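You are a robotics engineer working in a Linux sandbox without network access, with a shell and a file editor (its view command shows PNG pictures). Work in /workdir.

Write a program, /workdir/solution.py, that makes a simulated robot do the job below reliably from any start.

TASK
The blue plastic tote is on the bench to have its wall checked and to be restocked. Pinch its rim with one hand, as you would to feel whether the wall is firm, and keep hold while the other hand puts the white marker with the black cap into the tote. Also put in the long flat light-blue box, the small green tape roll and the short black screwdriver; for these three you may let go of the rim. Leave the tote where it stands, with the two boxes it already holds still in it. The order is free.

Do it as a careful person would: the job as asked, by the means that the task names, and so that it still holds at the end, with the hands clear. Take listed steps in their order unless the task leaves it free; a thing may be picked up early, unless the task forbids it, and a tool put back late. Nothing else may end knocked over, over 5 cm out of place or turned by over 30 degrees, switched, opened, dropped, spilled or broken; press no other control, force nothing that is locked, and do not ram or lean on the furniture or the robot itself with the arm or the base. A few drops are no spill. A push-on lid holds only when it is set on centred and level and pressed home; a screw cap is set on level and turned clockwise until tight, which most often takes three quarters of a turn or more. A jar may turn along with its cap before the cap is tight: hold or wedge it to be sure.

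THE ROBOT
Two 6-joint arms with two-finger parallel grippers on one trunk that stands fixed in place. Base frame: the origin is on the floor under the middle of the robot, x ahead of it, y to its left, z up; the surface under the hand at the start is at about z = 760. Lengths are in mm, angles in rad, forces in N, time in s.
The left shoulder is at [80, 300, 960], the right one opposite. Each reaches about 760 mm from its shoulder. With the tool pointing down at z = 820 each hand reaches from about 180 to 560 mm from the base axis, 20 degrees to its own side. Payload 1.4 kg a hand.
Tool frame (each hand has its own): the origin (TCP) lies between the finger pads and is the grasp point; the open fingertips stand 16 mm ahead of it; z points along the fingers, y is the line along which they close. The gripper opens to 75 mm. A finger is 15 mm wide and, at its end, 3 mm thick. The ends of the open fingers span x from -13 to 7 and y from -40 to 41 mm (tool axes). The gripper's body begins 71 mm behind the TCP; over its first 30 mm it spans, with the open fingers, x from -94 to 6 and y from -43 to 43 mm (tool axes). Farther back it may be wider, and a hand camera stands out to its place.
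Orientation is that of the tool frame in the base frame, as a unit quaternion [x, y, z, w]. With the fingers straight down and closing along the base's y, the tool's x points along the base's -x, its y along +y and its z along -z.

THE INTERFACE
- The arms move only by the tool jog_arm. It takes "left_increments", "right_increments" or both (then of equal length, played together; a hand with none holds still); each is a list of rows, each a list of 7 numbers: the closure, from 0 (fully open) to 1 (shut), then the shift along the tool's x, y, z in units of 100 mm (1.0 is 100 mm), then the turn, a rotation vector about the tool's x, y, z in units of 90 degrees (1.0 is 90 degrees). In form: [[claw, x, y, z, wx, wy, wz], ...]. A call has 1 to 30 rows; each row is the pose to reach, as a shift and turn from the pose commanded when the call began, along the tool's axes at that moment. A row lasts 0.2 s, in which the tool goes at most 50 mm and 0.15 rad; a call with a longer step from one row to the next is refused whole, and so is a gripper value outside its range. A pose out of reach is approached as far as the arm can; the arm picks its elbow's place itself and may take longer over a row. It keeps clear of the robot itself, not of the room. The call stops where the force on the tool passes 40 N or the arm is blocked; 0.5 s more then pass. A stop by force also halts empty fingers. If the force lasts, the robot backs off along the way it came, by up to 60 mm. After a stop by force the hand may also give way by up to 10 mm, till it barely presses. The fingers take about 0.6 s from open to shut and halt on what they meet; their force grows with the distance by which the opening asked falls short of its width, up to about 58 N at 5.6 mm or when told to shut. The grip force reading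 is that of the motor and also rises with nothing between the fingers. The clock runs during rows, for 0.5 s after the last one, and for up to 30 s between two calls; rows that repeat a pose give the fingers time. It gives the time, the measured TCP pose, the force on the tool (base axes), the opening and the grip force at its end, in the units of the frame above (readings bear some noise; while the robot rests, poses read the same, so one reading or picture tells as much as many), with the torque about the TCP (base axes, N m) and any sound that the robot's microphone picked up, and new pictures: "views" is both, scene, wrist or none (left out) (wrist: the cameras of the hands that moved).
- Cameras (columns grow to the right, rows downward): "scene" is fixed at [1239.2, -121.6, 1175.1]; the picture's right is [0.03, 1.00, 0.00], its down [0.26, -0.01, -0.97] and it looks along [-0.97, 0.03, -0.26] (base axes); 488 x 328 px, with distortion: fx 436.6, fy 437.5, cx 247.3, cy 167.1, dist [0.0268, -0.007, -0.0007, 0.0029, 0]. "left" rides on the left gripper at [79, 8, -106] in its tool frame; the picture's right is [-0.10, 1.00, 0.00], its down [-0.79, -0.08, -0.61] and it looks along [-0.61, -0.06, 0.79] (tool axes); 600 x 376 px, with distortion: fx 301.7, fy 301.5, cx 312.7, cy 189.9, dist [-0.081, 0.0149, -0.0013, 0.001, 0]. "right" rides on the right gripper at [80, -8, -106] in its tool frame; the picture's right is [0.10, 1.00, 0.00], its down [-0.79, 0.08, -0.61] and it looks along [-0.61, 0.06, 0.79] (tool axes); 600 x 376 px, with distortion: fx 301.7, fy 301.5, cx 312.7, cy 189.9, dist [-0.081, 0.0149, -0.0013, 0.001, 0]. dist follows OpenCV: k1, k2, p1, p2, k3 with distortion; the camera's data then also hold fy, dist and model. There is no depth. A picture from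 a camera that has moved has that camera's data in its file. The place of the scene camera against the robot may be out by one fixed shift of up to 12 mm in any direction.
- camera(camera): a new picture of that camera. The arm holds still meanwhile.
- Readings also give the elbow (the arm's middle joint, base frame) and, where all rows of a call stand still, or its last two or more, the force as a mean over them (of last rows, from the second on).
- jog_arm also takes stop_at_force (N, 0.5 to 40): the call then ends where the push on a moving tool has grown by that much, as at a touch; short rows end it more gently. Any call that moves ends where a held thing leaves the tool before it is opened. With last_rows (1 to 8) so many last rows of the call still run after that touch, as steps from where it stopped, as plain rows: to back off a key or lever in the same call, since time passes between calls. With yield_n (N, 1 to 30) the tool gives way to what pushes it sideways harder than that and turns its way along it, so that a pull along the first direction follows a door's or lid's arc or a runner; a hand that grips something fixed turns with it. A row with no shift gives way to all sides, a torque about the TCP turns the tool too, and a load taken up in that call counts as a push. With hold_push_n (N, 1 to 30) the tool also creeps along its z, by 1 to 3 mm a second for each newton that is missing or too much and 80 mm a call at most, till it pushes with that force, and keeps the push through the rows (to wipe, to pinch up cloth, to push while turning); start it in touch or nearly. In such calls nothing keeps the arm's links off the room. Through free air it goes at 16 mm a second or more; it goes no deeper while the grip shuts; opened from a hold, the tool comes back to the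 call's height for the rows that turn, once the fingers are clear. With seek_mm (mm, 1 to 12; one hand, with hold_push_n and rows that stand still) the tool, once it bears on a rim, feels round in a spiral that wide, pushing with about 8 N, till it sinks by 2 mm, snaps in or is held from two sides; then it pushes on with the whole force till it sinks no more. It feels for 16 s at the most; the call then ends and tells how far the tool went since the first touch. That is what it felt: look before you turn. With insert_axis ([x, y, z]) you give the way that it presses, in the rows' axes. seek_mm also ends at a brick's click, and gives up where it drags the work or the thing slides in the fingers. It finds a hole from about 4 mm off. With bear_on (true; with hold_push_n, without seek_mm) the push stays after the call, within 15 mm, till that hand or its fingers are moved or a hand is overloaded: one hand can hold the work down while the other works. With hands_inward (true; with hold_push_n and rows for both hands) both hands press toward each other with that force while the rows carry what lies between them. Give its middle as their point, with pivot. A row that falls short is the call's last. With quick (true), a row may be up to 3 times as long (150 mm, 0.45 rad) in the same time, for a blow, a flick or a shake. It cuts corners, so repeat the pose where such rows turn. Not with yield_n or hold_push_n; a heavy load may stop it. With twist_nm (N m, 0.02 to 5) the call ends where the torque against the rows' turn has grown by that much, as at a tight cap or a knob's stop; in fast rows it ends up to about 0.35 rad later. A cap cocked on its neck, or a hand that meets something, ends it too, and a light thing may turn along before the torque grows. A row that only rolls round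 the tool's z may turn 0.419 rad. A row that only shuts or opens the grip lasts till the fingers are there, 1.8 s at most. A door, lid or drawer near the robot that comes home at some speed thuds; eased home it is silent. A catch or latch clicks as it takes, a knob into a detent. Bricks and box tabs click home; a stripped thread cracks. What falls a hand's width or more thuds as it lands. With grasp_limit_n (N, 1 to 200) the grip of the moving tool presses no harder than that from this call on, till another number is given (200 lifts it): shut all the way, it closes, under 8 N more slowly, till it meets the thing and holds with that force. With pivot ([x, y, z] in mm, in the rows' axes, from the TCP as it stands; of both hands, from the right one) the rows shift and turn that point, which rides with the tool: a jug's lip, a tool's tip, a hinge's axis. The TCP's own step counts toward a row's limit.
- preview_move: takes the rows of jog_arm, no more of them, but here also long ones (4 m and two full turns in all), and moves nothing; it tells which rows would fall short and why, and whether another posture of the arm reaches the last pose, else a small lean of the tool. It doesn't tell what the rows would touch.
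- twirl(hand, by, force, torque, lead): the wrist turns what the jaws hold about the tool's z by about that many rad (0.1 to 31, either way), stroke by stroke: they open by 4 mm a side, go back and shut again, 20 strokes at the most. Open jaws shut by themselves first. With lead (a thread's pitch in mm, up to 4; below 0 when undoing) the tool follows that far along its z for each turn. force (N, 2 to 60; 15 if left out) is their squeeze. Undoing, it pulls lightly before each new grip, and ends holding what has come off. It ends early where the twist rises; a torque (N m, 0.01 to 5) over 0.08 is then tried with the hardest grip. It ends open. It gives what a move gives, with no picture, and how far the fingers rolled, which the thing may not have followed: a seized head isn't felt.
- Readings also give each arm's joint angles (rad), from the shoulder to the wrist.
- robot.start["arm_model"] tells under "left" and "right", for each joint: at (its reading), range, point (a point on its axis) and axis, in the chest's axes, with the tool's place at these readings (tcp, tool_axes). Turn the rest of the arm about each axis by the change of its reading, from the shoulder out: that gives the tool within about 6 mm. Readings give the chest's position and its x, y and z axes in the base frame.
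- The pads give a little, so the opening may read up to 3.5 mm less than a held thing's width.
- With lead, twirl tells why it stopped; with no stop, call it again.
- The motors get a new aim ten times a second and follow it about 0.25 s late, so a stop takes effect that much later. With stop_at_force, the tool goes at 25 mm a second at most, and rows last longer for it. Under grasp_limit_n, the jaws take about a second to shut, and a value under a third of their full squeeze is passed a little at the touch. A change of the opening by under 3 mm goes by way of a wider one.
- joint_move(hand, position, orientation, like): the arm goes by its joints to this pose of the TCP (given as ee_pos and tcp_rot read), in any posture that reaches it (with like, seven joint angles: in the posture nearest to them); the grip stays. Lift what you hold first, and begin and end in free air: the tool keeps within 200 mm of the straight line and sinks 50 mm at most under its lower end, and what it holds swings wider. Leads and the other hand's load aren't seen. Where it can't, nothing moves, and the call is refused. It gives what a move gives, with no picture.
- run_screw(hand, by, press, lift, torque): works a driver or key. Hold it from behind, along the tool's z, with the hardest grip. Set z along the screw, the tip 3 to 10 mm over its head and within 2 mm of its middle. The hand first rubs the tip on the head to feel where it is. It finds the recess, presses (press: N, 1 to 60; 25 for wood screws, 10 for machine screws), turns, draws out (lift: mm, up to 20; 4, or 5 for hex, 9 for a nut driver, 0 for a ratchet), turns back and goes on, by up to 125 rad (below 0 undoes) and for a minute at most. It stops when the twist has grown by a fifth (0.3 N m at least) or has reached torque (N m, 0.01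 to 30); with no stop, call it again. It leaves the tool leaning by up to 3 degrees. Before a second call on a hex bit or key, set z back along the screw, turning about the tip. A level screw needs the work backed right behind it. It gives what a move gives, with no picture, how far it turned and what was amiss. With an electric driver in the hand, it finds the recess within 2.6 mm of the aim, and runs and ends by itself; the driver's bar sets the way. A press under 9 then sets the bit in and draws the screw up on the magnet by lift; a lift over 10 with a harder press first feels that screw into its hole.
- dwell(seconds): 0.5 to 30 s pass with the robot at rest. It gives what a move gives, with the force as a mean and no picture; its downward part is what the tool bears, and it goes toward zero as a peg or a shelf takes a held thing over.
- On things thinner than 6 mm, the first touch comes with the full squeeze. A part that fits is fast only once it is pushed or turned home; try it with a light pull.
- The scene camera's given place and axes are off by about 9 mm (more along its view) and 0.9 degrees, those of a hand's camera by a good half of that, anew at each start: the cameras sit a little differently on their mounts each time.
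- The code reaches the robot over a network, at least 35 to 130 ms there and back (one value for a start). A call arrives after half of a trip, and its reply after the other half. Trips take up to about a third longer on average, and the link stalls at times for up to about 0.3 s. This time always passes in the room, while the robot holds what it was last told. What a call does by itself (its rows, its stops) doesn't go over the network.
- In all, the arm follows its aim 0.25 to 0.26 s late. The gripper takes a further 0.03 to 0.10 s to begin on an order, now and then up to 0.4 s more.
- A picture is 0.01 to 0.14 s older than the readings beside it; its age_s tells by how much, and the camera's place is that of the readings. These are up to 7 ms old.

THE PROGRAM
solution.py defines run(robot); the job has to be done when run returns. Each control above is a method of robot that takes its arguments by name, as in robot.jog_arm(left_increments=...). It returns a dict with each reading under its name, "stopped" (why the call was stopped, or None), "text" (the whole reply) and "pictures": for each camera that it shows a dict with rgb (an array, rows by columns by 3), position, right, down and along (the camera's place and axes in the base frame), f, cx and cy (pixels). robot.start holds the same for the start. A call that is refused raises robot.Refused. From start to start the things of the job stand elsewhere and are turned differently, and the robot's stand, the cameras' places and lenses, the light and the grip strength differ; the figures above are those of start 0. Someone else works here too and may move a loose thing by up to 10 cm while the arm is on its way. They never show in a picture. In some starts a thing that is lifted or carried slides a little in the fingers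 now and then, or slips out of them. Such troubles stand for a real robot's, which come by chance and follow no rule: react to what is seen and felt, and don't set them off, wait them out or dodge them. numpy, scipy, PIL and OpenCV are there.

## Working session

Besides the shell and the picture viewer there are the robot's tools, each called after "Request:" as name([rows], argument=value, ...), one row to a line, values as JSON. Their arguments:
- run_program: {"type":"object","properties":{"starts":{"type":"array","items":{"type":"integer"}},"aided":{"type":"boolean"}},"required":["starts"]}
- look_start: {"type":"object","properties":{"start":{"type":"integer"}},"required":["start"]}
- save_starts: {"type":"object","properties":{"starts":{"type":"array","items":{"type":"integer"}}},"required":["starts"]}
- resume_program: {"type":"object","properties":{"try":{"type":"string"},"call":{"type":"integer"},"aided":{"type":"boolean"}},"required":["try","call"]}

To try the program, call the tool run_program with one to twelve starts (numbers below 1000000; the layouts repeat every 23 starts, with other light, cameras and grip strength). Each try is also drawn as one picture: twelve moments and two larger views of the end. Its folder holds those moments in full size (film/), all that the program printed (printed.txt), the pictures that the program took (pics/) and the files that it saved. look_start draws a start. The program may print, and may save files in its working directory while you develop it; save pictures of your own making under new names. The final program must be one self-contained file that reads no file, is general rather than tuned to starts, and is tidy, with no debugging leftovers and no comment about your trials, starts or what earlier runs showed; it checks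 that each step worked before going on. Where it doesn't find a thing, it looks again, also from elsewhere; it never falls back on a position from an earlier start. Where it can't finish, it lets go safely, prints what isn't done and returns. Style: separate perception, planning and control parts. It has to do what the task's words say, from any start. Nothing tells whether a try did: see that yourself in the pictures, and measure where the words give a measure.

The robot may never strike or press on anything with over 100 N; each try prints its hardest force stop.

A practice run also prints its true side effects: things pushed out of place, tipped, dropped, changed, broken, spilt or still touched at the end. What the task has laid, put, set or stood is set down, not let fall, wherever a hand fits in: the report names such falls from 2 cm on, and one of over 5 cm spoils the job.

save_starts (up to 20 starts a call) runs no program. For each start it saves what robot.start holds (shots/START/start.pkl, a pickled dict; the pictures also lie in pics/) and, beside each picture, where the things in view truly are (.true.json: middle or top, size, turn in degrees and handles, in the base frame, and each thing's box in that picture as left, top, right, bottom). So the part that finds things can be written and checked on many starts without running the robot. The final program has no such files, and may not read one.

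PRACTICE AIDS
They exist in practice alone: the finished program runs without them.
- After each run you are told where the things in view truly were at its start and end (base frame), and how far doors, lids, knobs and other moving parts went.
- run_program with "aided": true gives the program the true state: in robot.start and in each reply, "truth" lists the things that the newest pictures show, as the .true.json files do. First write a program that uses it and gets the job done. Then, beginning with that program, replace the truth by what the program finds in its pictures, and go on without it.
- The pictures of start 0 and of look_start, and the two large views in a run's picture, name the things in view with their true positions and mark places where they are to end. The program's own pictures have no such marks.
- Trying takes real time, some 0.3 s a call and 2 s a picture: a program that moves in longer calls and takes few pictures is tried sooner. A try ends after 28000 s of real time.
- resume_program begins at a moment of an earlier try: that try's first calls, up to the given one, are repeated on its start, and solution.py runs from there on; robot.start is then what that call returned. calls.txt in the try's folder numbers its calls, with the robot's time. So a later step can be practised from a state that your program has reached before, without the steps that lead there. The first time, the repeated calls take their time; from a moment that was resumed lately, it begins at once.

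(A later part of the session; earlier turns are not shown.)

```bash
cd /workdir && cat src/c_see.py src/d_world.py
```

```text
# ======================================================================================
# Perception
# ======================================================================================


def sample(image, pixels):
    pixels = np.clip(pixels, -1e4, 1e4).astype(np.float32)
    return cv2.remap(image, pixels[..., 0], pixels[..., 1], cv2.INTER_LINEAR)


class View:
    """A wrist picture, scaled so that the bench is white, with a mask of its usable pixels."""

    def __init__(self, picture, bench_colour):
        self.picture = picture
        self.focus = picture["f"]
        self.image = picture["rgb"].astype(np.float32) / np.float32(bench_colour)
        self.usable = np.zeros(self.image.shape[:2], np.float32)
        self.usable[2:-2, 2:-2] = 1

    def project(self, points):
        """Pixels of points given in the camera's frame."""
        p = self.picture
        depth = np.maximum(points[..., 2], 1)
        x, y = points[..., 0] / depth, points[..., 1] / depth
        r = x * x + y * y
        k1, k2, p1, p2, k3 = p["dist"]
        gain = 1 + r * (k1 + r * (k2 + r * k3))
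        return np.stack([p["f"] * (x * gain + 2 * p1 * x * y + p2 * (r + 2 * x * x)) + p["cx"],
                         p["fy"] * (y * gain + p1 * (r + 2 * y * y) + 2 * p2 * x * y) + p["cy"]], -1)

    def frames(self, pixels):
        return ((pixels > 0) & (pixels < self.usable.shape[::-1])).all(-1)

    def sees(self, pixels):
        return sample(self.usable, pixels) > 0.99

    def outline(self, pose, points, step=4):
        """Points along the outline of a convex piece, their pixels and outward normals."""
        seen = apply(pose, points)
        flat = seen[:, :2] / np.maximum(seen[:, 2:], 10) * self.focus
        ring = cv2.convexHull(flat.astype(np.float32), returnPoints=False)[:, 0]
        ring = np.r_[ring, ring[0]]
        length = np.r_[0, np.cumsum(np.clip(norm(np.diff(flat[ring], axis=0)), 1e-6, 900))]
        stations = np.arange(step / 2, max(length[-1], step), step)
        k = np.minimum(np.searchsorted(length, stations), len(ring) - 1) - 1
        edge = points[ring[k + 1]] - points[ring[k]]
        on_model = points[ring[k]] + edge * ((stations - length[k]) / np.diff(length)[k])[:, None]
        pixels = self.project(apply(pose, on_model))
        tangent = unit(self.project(apply(pose, on_model + 0.1 * unit(edge))) - pixels)
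        return on_model, pixels, np.c_[tangent[:, 1], -tangent[:, 0]]

    def silhouette(self, pose, points, margin):
        mask = np.zeros(self.usable.shape, np.uint8)
        points = _ahead(apply(pose, points))
        if len(points):
            polygon = self.outline(np.eye(4), points, 12)[1]
            polygon *= np.minimum(1, 3000 / norm(polygon))[:, None]
            polygon = polygon.round().astype(np.int32)
            cv2.fillPoly(mask, [polygon], 1)
            cv2.polylines(mask, [polygon], True, 1, 2 * margin + 1)
        return mask > 0

    def cover(self, thing, pose, margin):
        return np.any([self.silhouette(pose, part.points, margin) for part in thing.parts], 0)

    def hide_gripper(self, tool, gap):
        """Mask the camera's own hand; `tool` is its pose in the camera's frame."""
        pieces = [finger_piece(i, gap, sign) for i in range(4) for sign in (-1, 1)]
        for points in pieces + [grid([-94, 7], [-52, 52], [-63, -82])]:
            self.usable[self.silhouette(tool, points, 4)] = 0

    def hide_spheres(self, spheres):
        for sphere in spheres[spheres[:, 2] > 1.5 * spheres[:, 3] + 0.3 * norm(spheres[:, :2])]:
            size = 1.2 * self.focus * sphere[3] * norm(sphere[:3]) / sphere[2] ** 2
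            cv2.circle(self.usable, self.project(sphere[:3]).round().astype(int).tolist(),
                       int(size) + 3, 0, -1)

    def edges(self, pixels, normals, part, reach):
        """Along each normal, the best edge across which the cue falls: offset and strength."""
        offsets = np.arange(-reach - 3, reach + 3.01, 0.5)
        line = pixels[:, None] + normals[:, None] * offsets[:, None]
        aside = normals[:, None, ::-1] * [-1, 1]
        colours = sum(sample(self.image, line + k * aside) for k in (-1, 0, 1)) / 3
        usable, value, offsets = self.sees(line), part.cue(colours), offsets[6:-6]
        slope = norm(colours[:, 8:-4] - colours[:, 4:-8])
        fall = ramp(value[:, :-12] - value[:, 12:], part.contrast, 1) * (usable[:, :-12] & usable[:, 12:])
        peak = np.zeros(slope.shape, bool)
        peak[:, 1:-1] = (slope[:, 1:-1] >= slope[:, 2:]) & (slope[:, 1:-1] > slope[:, :-2])
        score = np.sqrt(slope) * fall * peak * np.exp(-0.5 * (offsets / reach) ** 2)
        rows, best = np.arange(len(score)), np.clip(score.argmax(1), 1, len(offsets) - 2)
        before, at, after = (slope[rows, best + k] for k in (-1, 0, 1))
        fraction = np.clip(0.5 * (before - after) / np.minimum(before - 2 * at + after, -1e-6), -1, 1)
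        return offsets[best] + 0.5 * fraction, ramp(score[rows, best], 0.02, 0.2)

    def trace(self, pose, parts, reach):
        """Match the outlines of a model's parts to edges in the picture."""
        rows, total = [np.zeros((0, 10))], 0
        eye = place_of(inverse(pose))
        for index, part in enumerate(parts):
            if part.cue is None:
                continue
            on_model, pixels, normals = self.outline(pose, part.points)
            keep = apply(pose, on_model)[:, 2] > 20
            for other in (parts[i] for i in part.hidden_by):
                if other.cue in (part.cue, None) or not _in_front(part.points, other.points, eye):
                    keep &= ~_covered(apply(pose, on_model), apply(pose, other.points),
                                      1.5 / self.focus)
            total += keep.sum()
            keep &= self.sees(np.stack([pixels - 5 * normals, pixels + 5 * normals])).all(0)
            if keep.any():
                on_model, pixels, normals = on_model[keep], pixels[keep], normals[keep]
                offset, strength = self.edges(pixels, normals, part, reach)
                found = pixels + normals * offset[:, None]
                due = part.cue(sample(self.image, (pixels + 5 * normals)[None])[0]) > part.excuse
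                due &= self.frames(pixels + 15 * normals)
                rows.append(tagged(np.c_[on_model, found, normals, strength, due], index))
        rows = np.vstack(rows)
        return Trace(rows[:, :3], rows[:, 3:5], rows[:, 5:7], rows[:, 7], rows[:, 8] > 0,
                     rows[:, 9].astype(int), len(rows) / max(total, 1))


class Trace(NamedTuple):
    on_model: np.ndarray
    found: np.ndarray       # pixels of the edges
    normals: np.ndarray
    strength: np.ndarray
    due: np.ndarray         # whether there ought to be an edge
    part: np.ndarray
    in_view: float


def _ahead(points, depth=15):
    """Cut off what lies behind the camera of a convex piece given in its frame."""
    behind, ahead = points[points[:, 2] < depth, None], points[points[:, 2] >= depth]
    share = (depth - behind[..., 2:]) / (ahead - behind)[..., 2:]
    return np.vstack([ahead, *(behind + share * (ahead - behind))])


def _in_front(points, neighbour, eye):
    """Whether the eye is on this piece's side of the joint with its neighbour."""
    toward = neighbour.mean(0) - points.mean(0)
    return eye @ toward < (points @ toward).max()


def _covered(points, cover, margin):
    """Which points fall within the outline of the convex `cover`, as the camera sees them."""
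    points, cover = (p[:, :2] / np.maximum(p[:, 2:], 10) for p in (points, cover))
    ring = cover[cv2.convexHull(cover.astype(np.float32), returnPoints=False)[:, 0]]
    outward = unit((np.roll(ring, -1, 0) - ring)[:, ::-1] * [1, -1])
    return (points @ outward.T - dot(ring, outward) < margin).all(1)


class Fit(NamedTuple):
    pose: np.ndarray        # of the model, in the camera's frame
    offset: np.ndarray      # twist from that pose to where the edges alone would put it
    spread: np.ndarray      # covariance of that twist
    support: float          # share of the visible outline that lies on an edge
    weakest: float          # the same, for the worst of the model's four sides
    in_view: float          # share of the outline that is visible

    @property
    def merit(self):
        return self.support * np.sqrt(self.weakest) * ramp(self.in_view, 0, 0.8)


def fit_outline(view, parts, guess, leeway, reach):
    """Move a model from the guessed pose, within the leeway, onto its edges in the picture.

    Besides the pose, each part may swell a little: for blur, and for the model's roughness.
    """
    leeway = np.asarray(leeway, float)
    steps = twist(np.vstack([np.zeros(6), np.diag(leeway * 1e-3)]))
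    roughness = np.array([part.roughness for part in parts])
    pose, swell = guess, np.zeros(len(parts))
    for span in np.geomspace(max(reach, 3), 3, 5):
        trace = view.trace(pose, parts, span)
        if len(trace.found) < 8:
            return Fit(pose, np.zeros(6), np.eye(6), 0.0, 0.0, 0.0)
        slack = roughness[trace.part] * view.focus / apply(pose, trace.on_model)[:, 2]
        swell_slopes = np.eye(len(parts))[:, trace.part] * np.hypot(0.5, slack)
        noise = np.hypot(0.9, slack)
        for scale in span / np.array([2, 3, 4]):
            misses = dot(view.project(apply(pose @ steps, trace.on_model)) - trace.found, trace.normals)
            miss = misses[0] + swell @ swell_slopes
            slopes = np.vstack([(misses[1:] - misses[0]) * 1e3, swell_slopes])
            weights = trace.strength / (1 + (miss / np.maximum(scale, noise)) ** 2) ** 2 / noise ** 2
            curvature, pull = slopes * weights / 2 @ slopes.T, slopes * weights / 2 @ miss
            strain = np.r_[untwist(inverse(guess) @ pose) / leeway, swell]
            step = -np.linalg.solve(curvature + np.eye(len(pull)), pull + strain)
            pose, swell = pose @ twist(step[:6] * leeway), swell + step[6:]
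    # The same once more with next to no leeway prior, so that the filter gets the edges' word alone.
    prior = np.r_[np.full(6, 0.01), np.ones(len(parts))]
    spread = np.linalg.inv(curvature + np.diag(prior))
    offset = -spread @ (pull + np.r_[np.zeros(6), strain[6:]]) - step
    on_edge = (np.abs(miss) < 1.5 * noise) & (trace.strength > 0.2)
    amiss = ~on_edge & trace.due
    side = np.round(np.arctan2(slopes[1] / leeway[1], slopes[0] / leeway[0]) / (90 * DEG)) % 4
    weakest = min(1 - amiss[side == k].sum() / ((on_edge | amiss)[side == k].sum() + 2) for k in range(4))
    return Fit(pose, offset[:6] * leeway, spread[:6, :6] * np.outer(leeway, leeway),
               on_edge.sum() / ((on_edge | amiss).sum() + 1), weakest, trace.in_view)


def likeness(view, thing, pose):
    """How well the colours on and round a thing at this pose agree with its own; 1 at best."""
    pixels = view.project(apply(pose, thing.probes[:, :3]))[None]
    colours, seen, expected = sample(view.image, pixels)[0], view.sees(pixels)[0], thing.probes[:, 3]
    error = (np.clip(thing.cue(colours), expected.min(), expected.max()) - expected) / np.ptp(expected)
    groups = [seen & (expected == value) for value in set(expected)]
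    scores = [np.mean(1 / (1 + (3 * error[group]) ** 2)) if group.any() else 0.3 for group in groups]
    if thing.tinge:
        scores.append(thing.tinge(colours[seen & (expected > expected.min())]).max(initial=0.15))
    return min(scores)


def search(view, camera, thing, level, area, step=4.0):
    """Likely poses of a thing lying at the given height within (x0, x1, y0, y1), best first.

    For each place and yaw, the cue at the thing's probes is correlated with what is expected.
    """
    pad = int(norm(thing.probes[:, :2]).max() / step) + 2
    xs, ys = (np.arange(low - pad * step, high + pad * step, step)
              for low, high in (area[:2], area[2:]))
    rows, cols = len(xs) - 2 * pad, len(ys) - 2 * pad
    cue, layers = thing.cue(view.image), {}
    for z in set(thing.probes[:, 2]):
        points = apply(inverse(camera), np.stack(np.broadcast_arrays(xs[:, None], ys, level + z), -1))
        pixels = view.project(points)
        seen = (view.sees(pixels) & (points[..., 2] > 20)).astype(np.float32)
        value = sample(cue, pixels) * seen
        layers[z] = np.stack([seen, value, value * value])
    floor = np.float32(0.1 * thing.probes[:, 3].var())
    scores = []
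    for yaw in thing.search_yaws:
        cells = np.round(apply(turn(Z, yaw), thing.probes[:, :3])[:, :2] / step).astype(int) + pad
        sums = {value: np.zeros((3, rows, cols), np.float32) for value in thing.probes[:, 3].tolist()}
        for (i, j), (z, value) in zip(cells, thing.probes[:, 2:].tolist()):
            sums[value] += layers[z][:, i:i + rows, j:j + cols]
        count, total, square = sum(sums.values())
        count = np.maximum(count, 1)
        mean, expected = total / count, sum(v * s[0] for v, s in sums.items()) / count
        joint = sum(v * s[1] for v, s in sums.items()) / count - mean * expected
        expected_spread = sum(v * v * s[0] for v, s in sums.items()) / count - expected ** 2
        score = joint / np.sqrt((expected_spread + floor) * (square / count - mean ** 2 + floor))
        scores.append(score * ramp(count / len(thing.probes), 0.0, 0.7))
    scores, found = np.array(scores), []
    while len(found) < 4 and scores.max() > 0.45:
        k, i, j = np.unravel_index(scores.argmax(), scores.shape)
        found.append(lying(xs[i + pad], ys[j + pad], level, thing.search_yaws[k]))
        scores[:, max(i - 6, 0):i + 7, max(j - 6, 0):j + 7] = 0
    return found


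class World:
    """Kalman filter over where the things lie and how far each hand is from where it reads.

    A hand's error is a fixed offset of each joint plus some play that changes as it moves.
    """

    JOINT_OFFSETS = np.full(6, 1.5 * DEG)
    PLAY = np.array([3, 3, 3, 0.012, 0.012, 0.012])
    UNKNOWN = np.array([100, 100, 1.0])

    def __init__(self):
        self.slots = {side: np.arange(12) + 12 * i for i, side in enumerate(SIDES)}
        self.slots.update({thing: np.arange(3) + 24 + 3 * i for i, thing in enumerate(THINGS)})
        spread = np.r_[np.tile(np.r_[self.JOINT_OFFSETS, self.PLAY], 2),
                       np.tile(self.UNKNOWN, len(THINGS))]
        self.state, self.covariance = np.zeros(len(spread)), np.diag(spread ** 2)
        self.levels = {}
        self.first_places = {}
        self.last_read = {}

    def knows(self, thing):
        return thing in self.levels

    def in_tote(self, thing):
        return self.levels.get(thing) == STOCK_Z

    def forget(self, thing):
        self.levels.pop(thing, None)

    def put(self, thing, pose, level):
        """Start the estimate of a thing anew. What lies in the tote is kept in the tote's frame."""
        slot = self.slots[thing]
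        self.first_places.setdefault(thing, place_of(pose))
        if level == STOCK_Z:
            pose = inverse(self.pose(TOTE)) @ pose
        if thing is TOTE and np.cos(yaw_of(pose) - self.state[slot[2]]) < 0:
            pose = pose @ turn(Z, 180 * DEG)
        self.levels[thing] = level
        self.state[slot] = pose[0, 3], pose[1, 3], yaw_of(pose)
        self.covariance[slot, :] = self.covariance[:, slot] = 0
        self.covariance[slot, slot] = self.UNKNOWN ** 2

    def others(self, *things):
        """The loose things whose place is known, but for these."""
        return [other for other in LOOSE if self.knows(other) and other not in things]

    def pose(self, thing, state=None):
        x, y, yaw = (self.state if state is None else state)[..., self.slots[thing]].T
        if self.in_tote(thing):
            return self.pose(TOTE, state) @ lying(x, y, STOCK_HEIGHT, yaw)
        return lying(x, y, TABLE_Z, yaw)

    def true_tool(self, side, read, state=None):
        error = (self.state if state is None else state)[..., self.slots[side]]
        return Posture(side, read).nudged(error[..., :6]) @ twist(error[..., 6:])

    def read_tool(self, side, true):
        """What the hand will read when it truly has this pose."""
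        first = true @ inverse(self.true_tool(side, true)) @ true
        return first @ inverse(self.true_tool(side, first)) @ true

    def follow(self, side, read):
        """Note where a hand is now; the farther it has come, the less is known of its play."""
        distance, angle = apart(self.last_read.get(side, read), read)
        self.last_read[side] = read
        kept, slot = np.exp(-(distance + 200 * angle + 2) / 300), self.slots[side][6:]
        self.state[slot] *= kept
        self.covariance[slot, :] *= kept
        self.covariance[:, slot] *= kept
        self.covariance[slot, slot] += (1 - kept ** 2) * self.PLAY ** 2

    def update(self, thing, shot, mount, fit):
        """Take in a sighting. One that doesn't agree with the estimate means the thing has moved."""
        state, covariance, surprise = self._weigh(thing, shot, mount, fit)
        if surprise > 30:
            self.put(thing, self.true_tool(shot.side, shot.read) @ mount @ fit.pose, self.levels[thing])
            state, covariance, surprise = self._weigh(thing, shot, mount, fit)
        if surprise <= 30:
            self.state, self.covariance = state, covariance

    def _weigh(self, thing, shot, mount, fit):
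        sight = place_of(inverse(fit.pose))
        noise = fit.spread + np.diag(np.r_[0.7, 0.7, 1.0, np.full(3, 2.5 / thing.length)] ** 2)
        noise[:3, :3] += np.outer(sight, sight) / thing.length ** 2
        steps = np.vstack([np.zeros(len(self.state)), 1e-5 * np.eye(len(self.state))])
        state = self.state
        for _ in range(3):
            camera = self.true_tool(shot.side, shot.read, state + steps) @ mount
            expected = untwist(inverse(camera @ fit.pose) @ self.pose(thing, state + steps))
            slopes = (expected[1:] - expected[0]).T / 1e-5
            news = fit.offset - expected[0] + slopes @ (state - self.state)
            weight = np.linalg.inv(slopes @ self.covariance @ slopes.T + noise)
            gain = self.covariance @ slopes.T @ weight
            state = self.state + gain @ news
        kept = np.eye(len(state)) - gain @ slopes
        return state, kept @ self.covariance @ kept.T + gain @ noise @ gain.T, news @ weight @ news


class Shot(NamedTuple):
    """A wrist picture, with what is needed to make sense of it."""
    side: str
    picture: dict
    read: np.ndarray
    gap: float
    other_arm: np.ndarray       # spheres


class Guess(NamedTuple):
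    quality: float      # 1 at best
    thing: Thing
    pose: np.ndarray
    level: float


class Eyes:
    """Finds the things in wrist pictures and keeps the world up to date."""

    BENCH_AREA = (280, 700, -680, 680)
    NUDGES = np.vstack([np.zeros(3), circle(14, [0], 6), circle(28, [0], 10)])
    # What a fit must have to count as a sighting: support, weakest side, share in view.
    STRICT, FAIR, LENIENT = (0.7, 0.6, 0.8), (0.55, 0.3, 0.3), (0.45, 0.0, 0.15)

    def __init__(self, world):
        self.world = world
        self.mounts = dict(CAMERA_MOUNTS)
        self.bench_colours = {}
        self.misses = []

    def calibrate(self, shots):
        """Learn the bench's colour, and from the fingers how the camera sits on its hand."""
        side, gap = shots[0].side, shots[0].gap
        tool = inverse(CAMERA_MOUNTS[side])
        bench = grid(np.arange(390, 580, 8), SIDES[side] * np.arange(180, 560, 8), [TABLE_Z])
        colours = []
        for shot in shots:
            view = View(shot.picture, 1)
            view.hide_gripper(tool, gap)
            pixels = view.project(apply(tool @ inverse(shot.read), bench))[None]
            colours.append(sample(view.image, pixels)[view.sees(pixels)])
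        self.bench_colours[side] = np.median(np.vstack(colours), 0)
        brightest = np.max([shot.picture["rgb"] for shot in shots], 0)
        view = View({**shots[0].picture, "rgb": brightest}, self.bench_colours[side])
        view.usable[270:] = 0
        fingers = []
        for sign in (-1, 1):
            tip = len(fingers)
            fingers += [Part(finger_piece(0, gap, sign), darkness, (tip + 1,)),
                        Part(finger_piece(1, gap, sign), darkness, (tip, tip + 2)),
                        Part(finger_piece(2, gap, sign))]
        for reach in (30, 8):
            tool = fit_outline(view, fingers, tool, [4, 4, 4, 0.006, 0.006, 0.006], reach).pose
        self.mounts[side] = inverse(tool)

    def guesses(self, shots, thing, level):
        """The places at this height that look like the thing in one of the pictures."""
        found = []
        for shot in shots:
            view, camera = self._view(shot, thing, level), self._camera(shot)
            for other in self.world.others(thing):
                view.usable[view.cover(other, inverse(camera) @ self.world.pose(other), 0)] = 0
            for pose in search(view, camera, thing, level, self._area(level)):
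                fit = self._match(view, camera, thing, pose, self.NUDGES[:7 if thing is TOTE else 1])
                quality = fit.merit * np.sqrt(likeness(view, thing, fit.pose))
                found.append(Guess(quality, thing, camera @ fit.pose, level))
        return found

    def choose(self, guesses, bar):
        """The likeliest of the guesses whose quality passes the bar, or None.

        From afar, a thing may look much the same when it lies end for end or stands on its edge,
        so a guess that has failed before gives way to one that is nearly as good.
        """
        def credit(guess):
            return guess.quality * 0.78 ** (self.missed(guess.thing, guess.pose)
                                            + (guess.thing in UPENDED.values()))

        return max((guess for guess in guesses if guess.quality > bar), key=credit, default=None)

    def note_miss(self, thing):
        """Give up the place where a thing was thought to be."""
        self.misses.append((thing, self.world.pose(thing)))
        self.world.forget(thing)

    def missed(self, thing, pose):
        """How often the thing has been looked for in vain at this place."""
        return sum(other is thing and apart(pose, there)[0] < 25 for other, there in self.misses)

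    def adopt(self, guess, shots):
        """Take a guess for the thing's place, and refine it in the pictures."""
        self.world.put(guess.thing, guess.pose, guess.level)
        for shot in shots:
            self.track(shot, guess.thing, bystanders=())

    def track(self, shot, aim, bar=FAIR, bystanders=THINGS, load=None):
        """Bring the known things up to date, trying harder for the aim; tells whether that is seen."""
        self.world.follow(shot.side, shot.read)
        seen = []
        for thing in THINGS:
            if not (self.world.knows(thing) and (thing is aim or thing in bystanders)):
                continue
            view = self._view(shot, thing, self.world.levels[thing])
            if load:
                held = inverse(self.mounts[shot.side]) @ load.in_hand
                view.usable[view.cover(load.transfer.thing, held, 8)] = 0
            nudges = self.NUDGES if thing is aim and bar is self.FAIR else self.NUDGES[:1]
            fit = self._match(view, self._camera(shot), thing, self.world.pose(thing), nudges)
            if self._convincing(thing, fit, bar if thing is aim else self.STRICT):
                self.world.update(thing, shot, self.mounts[shot.side], fit)
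                seen.append(thing)
        return aim in seen

    def hidden(self, shot, thing):
        """Whether the tote or the fingers keep a loose thing from showing in this picture."""
        view = self._view(shot, thing, self.world.levels[thing])
        pose = inverse(self._camera(shot)) @ self.world.pose(thing)
        return thing is not TOTE and view.trace(pose, thing.parts, 3).in_view < 0.35

    def in_hand(self, shot, thing, guess):
        """The pose in the tool's frame of a held thing, which may have slid down from the guess."""
        view, mount = self._view(shot), self.mounts[shot.side]
        down = inverse(shot.read)[:3, :3] @ -Z * [1, 0, 1]
        pose, needed = guess, 0.5
        for slide in (0, 7, 14):
            fit = fit_outline(view, thing.parts, inverse(mount) @ shift(slide * down) @ guess,
                              [6, 0.5, 3, 0.01, 0.12, 0.02], 16)
            if fit.support > needed:
                pose, needed = mount @ fit.pose, 1.5 * fit.support
            needed = max(needed, 0.75)
        return pose

    def _camera(self, shot):
        return self.world.true_tool(shot.side, shot.read) @ self.mounts[shot.side]

    def _view(self, shot, thing=TOTE, level=TABLE_Z):
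        """The picture, masked down to where a thing at this height could show."""
        view = View(shot.picture, self.bench_colours[shot.side])
        to_camera = inverse(self._camera(shot))
        view.hide_gripper(inverse(self.mounts[shot.side]), shot.gap)
        view.hide_spheres(moved(to_camera, shot.other_arm))
        if thing is not TOTE and self.world.knows(TOTE):
            swollen = self.world.pose(TOTE) @ np.diag([1.02, 1.015, 1.01, 1])
            tote = view.cover(TOTE, to_camera @ swollen, 2)
            view.usable[tote if level == TABLE_Z else ~tote] = 0
        return view

    def _area(self, level):
        if level == TABLE_Z:
            return self.BENCH_AREA
        x, y, _ = place_of(self.world.pose(TOTE))
        return x - 150, x + 150, y - 150, y + 150

    @staticmethod
    def _match(view, camera, thing, pose, nudges):
        """Fit a thing's outline from this pose.

        While one of its sides is amiss, try from beside it, and at last from the best fit so far.
        """
        guess, best = inverse(camera) @ pose, None
        reach = np.clip(10 * view.focus / norm(place_of(guess)), 8, 20)
        for nudge in [*nudges, None]:
            start = best.pose if nudge is None else guess @ shift(nudge)
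            fit = fit_outline(view, thing.parts, start, [12, 12, 8, 0.04, 0.04, 0.12], reach)
            if best is None or fit.merit > 1.1 * best.merit:
                best = fit
            if best.weakest > 0.7 or best.in_view == 0:
                break
        return best

    @staticmethod
    def _convincing(thing, fit, bar):
        enough = 0.11 if thing is TOTE else bar[2]      # a corner of the tote will do
        return fit.support >= bar[0] and fit.weakest >= bar[1] and fit.in_view >= enough
```

```bash
cd /workdir && cat src/e_plan.py
```

```text
# ======================================================================================
# Planning
# ======================================================================================

BLOCKED = 100.0             # the cost of what can't be done
AWKWARD = 12.0              # the cost from which a grip is a last resort
TIP_CLEARANCE = 2.0         # between the fingertips and the surface under a thing
RELEASE_WIDENING = 12.0
PINCH_OPENING = 38.0
NUDGE_OPENING, NUDGE_STROKE = 0.0, 60.0
RIM_CLEARANCE = 23.0        # under a load
CARRY_Z = TABLE_Z + RIM_HEIGHT + 40     # of the TCP, with a load
TRAVEL_Z = TABLE_Z + RIM_HEIGHT + 70    # of the TCP, empty


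def upright(position, heading, lean):
    """A tool pose with the camera behind it, leaning so that the fingers point ahead."""
    return shift(position) @ turn(Z, heading) @ turn(Y, -lean) @ DOWN


def backed_off(tool, z, least=0):
    """The tool's pose, drawn back along its fingers to this height."""
    return tool @ shift(min((z - tool[2, 3]) / tool[2, 2], -least) * Z)


def viewpoint(grip):
    """A pose from which the hand's camera has the place of a grip well in view."""
    return backed_off(grip, TRAVEL_Z + 15, 90) @ shift(15 * X)


def overlook(side, tote):
    """A pose from which the hand's camera sees into the tote."""
    way = (place_of(tote) - [60, 300 * SIDES[side], 0]) * [1, 1, 0]
    return upright(place_of(tote) - 75 * unit(way) + 230 * Z, 0.7 * np.arctan2(way[1], way[0]), 13 * DEG)


def route(side, start, goal, step):
    """Poses within reach that lead from start to goal, as straight as may be."""
    sweep = Posture(side, goal).heading - Posture(side, start).heading
    rest = untwist(turn(Z, -sweep) @ goal @ inverse(start))[3:]
    way = place_of(goal) - place_of(start)
    count = int(max(norm(way), 260 * (abs(sweep) + norm(rest))) / step) + 1
    share = np.arange(1, count + 1) / count
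    poses = (shift(place_of(start) + np.outer(share, way)) @ turn(Z, share * sweep)
             @ spin(np.outer(share, rest)) @ shift(-place_of(start)) @ start)
    return within_reach(side, poses)


def in_short_steps(poses):
    """The same way, with no step longer than a row may be."""
    way = []
    for start, end in zip(poses, poses[1:]):
        step = untwist(inverse(start) @ end)
        count = int(max(norm(step[:3]) / 45, norm(step[3:]) / 0.13)) + 1
        way.extend(start @ twist(np.outer(np.arange(count) / count, step)))
    return np.array(way + [poses[-1]])


def within_reach(side, poses):
    """The poses, each shifted toward or away from the shoulder as little as brings it in reach."""
    amounts = sorted(np.arange(-160, 82, 2.0), key=abs)
    choices = shift(np.multiply.outer(amounts, Posture(side, poses).outward)) @ poses
    first = np.argmax(Posture(side, choices).reach_slack > 3, 0)
    return choices[first, np.arange(len(poses))]


def clear_of_walls(tote, spheres):
    """The least distance of each set of spheres from the tote's walls."""
    local = apply(inverse(tote), spheres[..., :3])
    flat = np.abs(local[..., :2])
    outside = np.concatenate([flat - RIM_OUTER, local[..., 2:] - RIM_HEIGHT], -1)
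    outer = norm(np.maximum(outside, 0)) + np.minimum(outside.max(-1), 0)
    inner = (RIM_INNER - flat).min(-1)
    distance = np.where(inner > 0, np.hypot(inner, np.maximum(outside[..., 2], 0)), outer)
    return (distance - spheres[..., 3]).min(-1)


def clear_of(obstacle, spheres):
    """The least distance of each set of spheres from the obstacle's spheres."""
    flat, least = spheres.reshape(-1, 4), np.inf
    for sphere in obstacle:
        least = np.minimum(least, cdist(flat[:, :3], sphere[None, :3])[:, 0] - sphere[3])
    return (least - flat[:, 3]).reshape(spheres.shape[:-1]).min(-1)


def squeeze_cost(room, ample, tight):
    """Nothing with ample room; a little less room than tight is a last resort."""
    least = tight - 4
    return np.where(room < least, BLOCKED, 3 * ramp(room, ample, tight) ** 2 + 12 * ramp(room, tight, least))


def rolled(thing, angle):
    """A turn about the line along which a thing is gripped."""
    return shift(thing.grip_height * Z) @ turn(X, angle) @ shift(-thing.grip_height * Z)


def tips_height(tool, gap):
    return apply(tool, fingertips(gap))[..., 2].min(-1)


class Transfer(NamedTuple):
    thing: Thing
    side: str
    grip: np.ndarray        # the tool's pose in the thing's frame, as it lies
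    in_hand: np.ndarray     # the thing's pose in the tool's frame, once it is held
    spot: np.ndarray        # the thing's pose in the tote's frame, as it is let go
    cost: float


class Nudge(NamedTuple):
    thing: Thing
    side: str
    start: np.ndarray       # the tool's poses in the thing's frame, as it lies
    end: np.ndarray
    drags: bool


@dataclass
class Load:
    """A thing in the hand."""
    transfer: Transfer
    origin: np.ndarray      # its pose, and the surface's height, where it was taken up
    level: float
    in_hand: np.ndarray     # its pose in the tool's frame, as last seen

    def lowest(self, tool):
        thing = self.transfer.thing
        return min(apply(tool @ self.in_hand, thing.points)[:, 2].min(),
                   tips_height(tool, thing.width + RELEASE_WIDENING) - 1)

    def carried(self, tool):
        """The tool's pose, at the height at which the load clears the rim."""
        return raised(tool, TABLE_Z + RIM_HEIGHT + RIM_CLEARANCE - self.lowest(tool))

    def drawn_out(self, tool, tote):
        """The tool's pose with the load out from under the rim; None if it can go straight up."""
        tools = shift(np.vstack([np.zeros(3), circle(25, [25], 12)])) @ tool
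        room = clear_of_walls(tote, moved(tools @ self.in_hand, self.transfer.thing.spheres))
        return tools[room.argmax()] if self.level == TABLE_Z and room[0] < 16 else None

    def laid(self, pose, level):
        """The tool's pose that has the thing, as it sits in the hand, just over this place."""
        tool = pose @ inverse(self.transfer.in_hand)
        tool = shift(place_of(pose) - place_of(tool @ self.in_hand)) @ tool
        return raised(tool, level + 1.5 - self.lowest(tool))


class Planner:
    """Chooses grips, spots in the tote and the place of the pinch, by what they cost."""

    def __init__(self, world):
        self.world = world
        self.snags = np.zeros((0, 4))       # spheres where the fingers have failed to get

    def avoid(self, tool, gap):
        self.snags = np.vstack([self.snags, moved(tool, finger_spheres(gap)[:4])])

    def sides_for(self, thing):
        """Both sides, the nearer to the thing first."""
        leftward = self.world.pose(thing)[1, 3] - self.world.pose(TOTE)[1, 3]
        return sorted(SIDES, key=lambda side: -SIDES[side] * leftward)

    def transfers(self, things, side, other_arm):
        """The best transfer of the first thing that leaves room for the rest; None if there is none.

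        Room is also kept for those of the rest that can't be taken up as yet.
        """
        first = self._options(things[0], side, other_arm, things)
        if not len(first.cost):
            return None
        rest = [self._options(thing, self.sides_for(thing)[0], None, things, worst_grip=BLOCKED / 2)
                for thing in things[1:]]
        options = [first] + [option for option in rest if len(option.cost)]
        axes = np.ix_(*[np.arange(len(option.cost)) for option in options])
        total = sum(option.cost.astype(np.float32)[axis] for option, axis in zip(options, axes))
        for later in range(len(options)):
            for earlier in range(later):
                crowding = self._crowding(options[earlier], options[later])
                total += crowding[axes[earlier], axes[later]]
        best = np.unravel_index(total.argmin(), total.shape)[0]
        return Transfer(first.thing, side, *(column[best] for column in first[2:]))

    def pinch(self, side, thing):
        """The tool's pose, in the tote's frame, for a pinch that lets the other hand bring the thing."""
        across, along = (RIM_OUTER + RIM_INNER) / 2
        places = [(sign * across, y, 90 * DEG) for sign in (-1, 1) for y in range(-90, 91, 30)]
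        places += [(x, sign * along, 0) for sign in (-1, 1) for x in range(-50, 51, 25)]
        places = np.array(places)
        flip, pitch, roll = grid([0, 180], range(-20, 31, 10), [-6, 0, 6]).T * DEG
        grips = (lying(places[:, :1], places[:, 1:2], RIM_HEIGHT - 2, places[:, 2:] + flip)
                 @ turn(X, roll) @ turn(Y, -pitch) @ DOWN @ shift([3, 0, -4]))
        tools = self.world.pose(TOTE) @ grips
        spheres = Posture(side, tools).spheres(PINCH_OPENING)
        own_side = ((spheres[..., 1] * SIDES[side]) - spheres[..., 3]).min(-1)
        cost = (self._reach_cost(side, raised(tools, 35)) + (pitch / (30 * DEG)) ** 2
                + (roll / (6 * DEG)) ** 2 + self._snag_cost(spheres)
                + squeeze_cost(clear_of_walls(self.world.pose(TOTE), spheres), 7, 4))
        order = cost - own_side / 40
        best, least = None, BLOCKED
        for i in np.argsort(order.min(1))[:6]:
            k = order[i].argmin()
            transfer = self._options(thing, OTHER[side], spheres[i, k], [thing])
            total = cost[i, k] + transfer.cost.min(initial=BLOCKED)
            if total < least:
                best, least = grips[i, k], total
        return best

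    def transfer_cost(self, thing):
        """What the best transfer of a thing would cost if both hands were free."""
        costs = (self._options(thing, side, None, [thing]).cost for side in self.sides_for(thing))
        return next((cost.min() for cost in costs if len(cost)), BLOCKED)

    def nudge(self, thing, side, other_arm, home):
        """The best stroke of the shut fingertips that brings a thing into the open, or tips it over.

        Where they can't get behind it, they press on its top and drag it.
        """
        pose = self.world.pose(thing)
        rows = [(*sphere, heading, gap, drag) for sphere in thing.spheres for heading in thing.push_ways
                for gap, drag in ((7, 0), (12, 0), (18, 0), (7, 1))]
        *centre, radius, heading, gap, drag = np.transpose(rows)
        way = turn(Z, heading)[:, :3, 0]
        toward = np.where(drag[:, None], -Z, way)
        tips = np.transpose(centre) - toward * (radius + gap)[:, None]
        # The farther from its middle it is pushed, the more it turns and the less it shifts.
        lever = np.abs(np.cross(tips, way)[:, 2]) / (thing.length / 2)
        pushed = pose @ shift(way * NUDGE_STROKE / (1 + lever[:, None]))
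        gain = self._confinement(thing, pose, home) - self._confinement(thing, pushed, home)
        useful = gain > 1
        if thing in UPENDED.values():       # a level stroke would only slide it along
            useful, way, tips[:, 2] = (lever < 0.1) & (drag == 0), way + 0.7 * Z, 20
        keep = np.flatnonzero(useful & (clear_of(thing.spheres, tagged(tips, 0)[:, None]) > 0.7 * gap))
        if not len(keep):
            return None
        k, yaw, roll, pitch = grid(keep, [90, 180, 270], range(-30, 31, 10), [-15, 0, 15, 30]).T
        k = k.astype(int)
        starts = (lying(*tips[k].T, heading[k] + yaw * DEG) @ turn(X, roll * DEG)
                  @ turn(Y, -pitch * DEG) @ DOWN @ shift(-fingertips(0).mean(0)))
        ends = shift(toward[k] * gap[k, None] + way[k] * NUDGE_STROKE) @ starts
        cost = (roll / 25) ** 2 + (pitch / 30) ** 2 + 10 * drag[k] - gain[k]
        for tools, ignored in ((pose @ starts, []), (pose @ ends, [thing])):
            spheres = Posture(side, tools).spheres(NUDGE_OPENING)
            cost += self._reach_cost(side, raised(tools, 25))
            cost += self._obstacle_cost(spheres, ignored, other_arm)
        best = cost.argmin()
        nudge = Nudge(thing, side, starts[best], ends[best], bool(drag[k[best]]))
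        return nudge if cost[best] < 40 else None

    def _confinement(self, thing, poses, home):
        """How hemmed in a thing would lie, and how far from the strip of bench known to be free."""
        middle = moved(poses, np.array([[0, 0, 10, thing.width / 2]]))
        strip = np.mean([place[0] for place in self.world.first_places.values()])
        astray = norm(place_of(poses)[..., :2] - [(strip + home[0]) / 2, home[1]])
        return 12 * ramp(self._room(middle, [thing]), 80, 0) + astray / 20

    def _reach_cost(self, side, tools):
        posture = Posture(side, self.world.read_tool(side, tools))
        return squeeze_cost(posture.slack, 28, 5) + 0.3 * (posture.swivel / (90 * DEG)) ** 2

    def _snag_cost(self, spheres):
        return 5 * ramp(clear_of(self.snags, spheres), 14, 0) if len(self.snags) else 0

    def _room(self, spheres, ignored):
        room = clear_of_walls(self.world.pose(TOTE), spheres)
        for thing in self.world.others(*ignored):
            room = np.minimum(room, clear_of(moved(self.world.pose(thing), thing.spheres), spheres))
        return room

    def _obstacle_cost(self, spheres, ignored, other_arm):
        cost = squeeze_cost(self._room(spheres, ignored), 16, 3) + self._snag_cost(spheres)
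        return cost if other_arm is None else cost + squeeze_cost(clear_of(other_arm, spheres), 55, 15)

    def _grips(self, thing, side, other_arm):
        """For each way of holding a thing, the best way to take it up: grip, in-hand pose, cost."""
        flips, spins = ([0], np.arange(0, 360, 15)) if thing.round else ([0, 180], [0])
        along, flip, pitch = grid(thing.grip_places, flips, range(-15, 41, 5)).T[..., None]
        spin_angle, roll = grid(spins, [0] if thing.round else [0, -4, 4, -8, 8, -12, 12]).T
        hold = (lying(along, 0, thing.grip_height, flip * DEG) @ turn(Y, -pitch * DEG) @ DOWN
                @ shift(3 * X))
        attitude = turn(Z, spin_angle * DEG) @ rolled(thing, roll * DEG)
        grip = attitude @ hold
        depth = (TIP_CLEARANCE - tips_height(grip, thing.opening)) / grip[..., 2, 2]
        hold = hold @ shift(depth[..., None] * Z)
        grip = attitude @ hold
        tools = self.world.pose(thing) @ grip
        spheres = Posture(side, tools).spheres(thing.opening)
        beyond = np.where(spheres[..., 2] - spheres[..., 3] < TABLE_Z + 110,
                          spheres[..., 0] + spheres[..., 3], 0).max(-1) - tools[..., 0, 3]
        cost = (self._reach_cost(side, raised(tools, thing.height + 5))
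                + 2 * ramp(Posture(side, at_height(tools, CARRY_Z)).reach_slack, 5, -40)
                + self._obstacle_cost(spheres, [thing], other_arm) + 0.5 * ramp(beyond, 70, 120)
                + (pitch / 30) ** 2 + (roll / 7) ** 2 + np.abs(along - thing.grip_places[0]) / 25)
        rows, best = np.arange(len(cost)), cost.argmin(1)
        return grip[rows, best], inverse(hold[rows, best]), cost[rows, best]

    @staticmethod
    def _spots(thing):
        """Poses in the tote's frame in which a thing rests wholly on the two boxes."""
        x, y, yaw = grid([*range(-60, 61, 12), -52, 52], range(-66, 67, 22), thing.spot_yaws).T
        spots = lying(x, y, STOCK_HEIGHT, yaw)
        borne = (np.abs(moved(spots, thing.spheres)[..., :2]) <= [72, 93]).all((1, 2))
        may_roll_off = (thing is MARKER) & (x != 0)
        return spots[borne], 2.0 * may_roll_off[borne]

    def _options(self, thing, side, other_arm, to_be_moved, worst_grip=BLOCKED):
        """The possible transfers of a thing, as a Transfer of arrays: the best for each spot."""
        grips, in_hands, grip_costs = self._grips(thing, side, other_arm)
        grip_costs = np.minimum(grip_costs, worst_grip)
        spots, spot_costs = self._spots(thing)
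        tote = self.world.pose(TOTE)
        spot_costs = spot_costs + self._obstacle_cost(moved(tote @ spots, thing.spheres), to_be_moved, None)
        rolls = np.arange(-thing.max_roll, thing.max_roll + DEG, 8 * DEG)
        s, g, r = grid(np.flatnonzero(spot_costs < BLOCKED), np.flatnonzero(grip_costs < BLOCKED),
                       range(len(rolls))).reshape(-1, 3).T.astype(int)
        poses = spots[s] @ rolled(thing, rolls)[r]
        tools = tote @ poses @ inverse(in_hands)[g]
        cost = spot_costs[s] + grip_costs[g] + 1.5 * (rolls[r] / thing.max_roll) ** 2
        keep = np.flatnonzero(Posture(side, tools).slack > -10)
        if len(keep):
            cost[keep] += self._reach_cost(side, at_height(tools[keep], CARRY_Z))
            keep = keep[_best_of_each(s[keep], cost[keep], 12 if other_arm is None else 60)]
        if len(keep):
            gap = thing.width + RELEASE_WIDENING
            above = at_height(tools[keep], CARRY_Z + 20)
            spheres = Posture(side, tools[keep]).spheres(gap)
            spheres = np.concatenate([spheres, Posture(side, above).spheres(gap)], 1)
            cost[keep] += self._obstacle_cost(spheres, to_be_moved, other_arm)
            keep = keep[_best_of_each(s[keep], cost[keep], 1)]
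            keep = keep[_best_of_each(dot(place_of(spots[s[keep]]), [1, 1000, 0]), cost[keep],
                                      len(thing.spot_yaws) // 2)]
        return Transfer(thing, side, grips[g[keep]], in_hands[g[keep]], poses[keep], cost[keep])

    @staticmethod
    def _crowding(earlier, later):
        """The cost of each later option beside each earlier one: the thing and its fingers need room."""
        fingers = finger_spheres(later.thing.width + RELEASE_WIDENING)[:24]
        spheres = np.concatenate([moved(later.spot, later.thing.spheres),
                                  moved(later.spot @ inverse(later.in_hand), fingers)], 1)
        room = [clear_of(moved(spot, earlier.thing.spheres), spheres) for spot in earlier.spot]
        return squeeze_cost(np.array(room), 16, 4).astype(np.float32)


def _best_of_each(groups, cost, count):
    """Indices of the cheapest possible entries, at most `count` of each group."""
    order = np.lexsort((cost, groups))
    rank = np.arange(len(order)) - np.searchsorted(groups[order], groups[order])
    return order[(rank < count) & (cost[order] < BLOCKED)]
```

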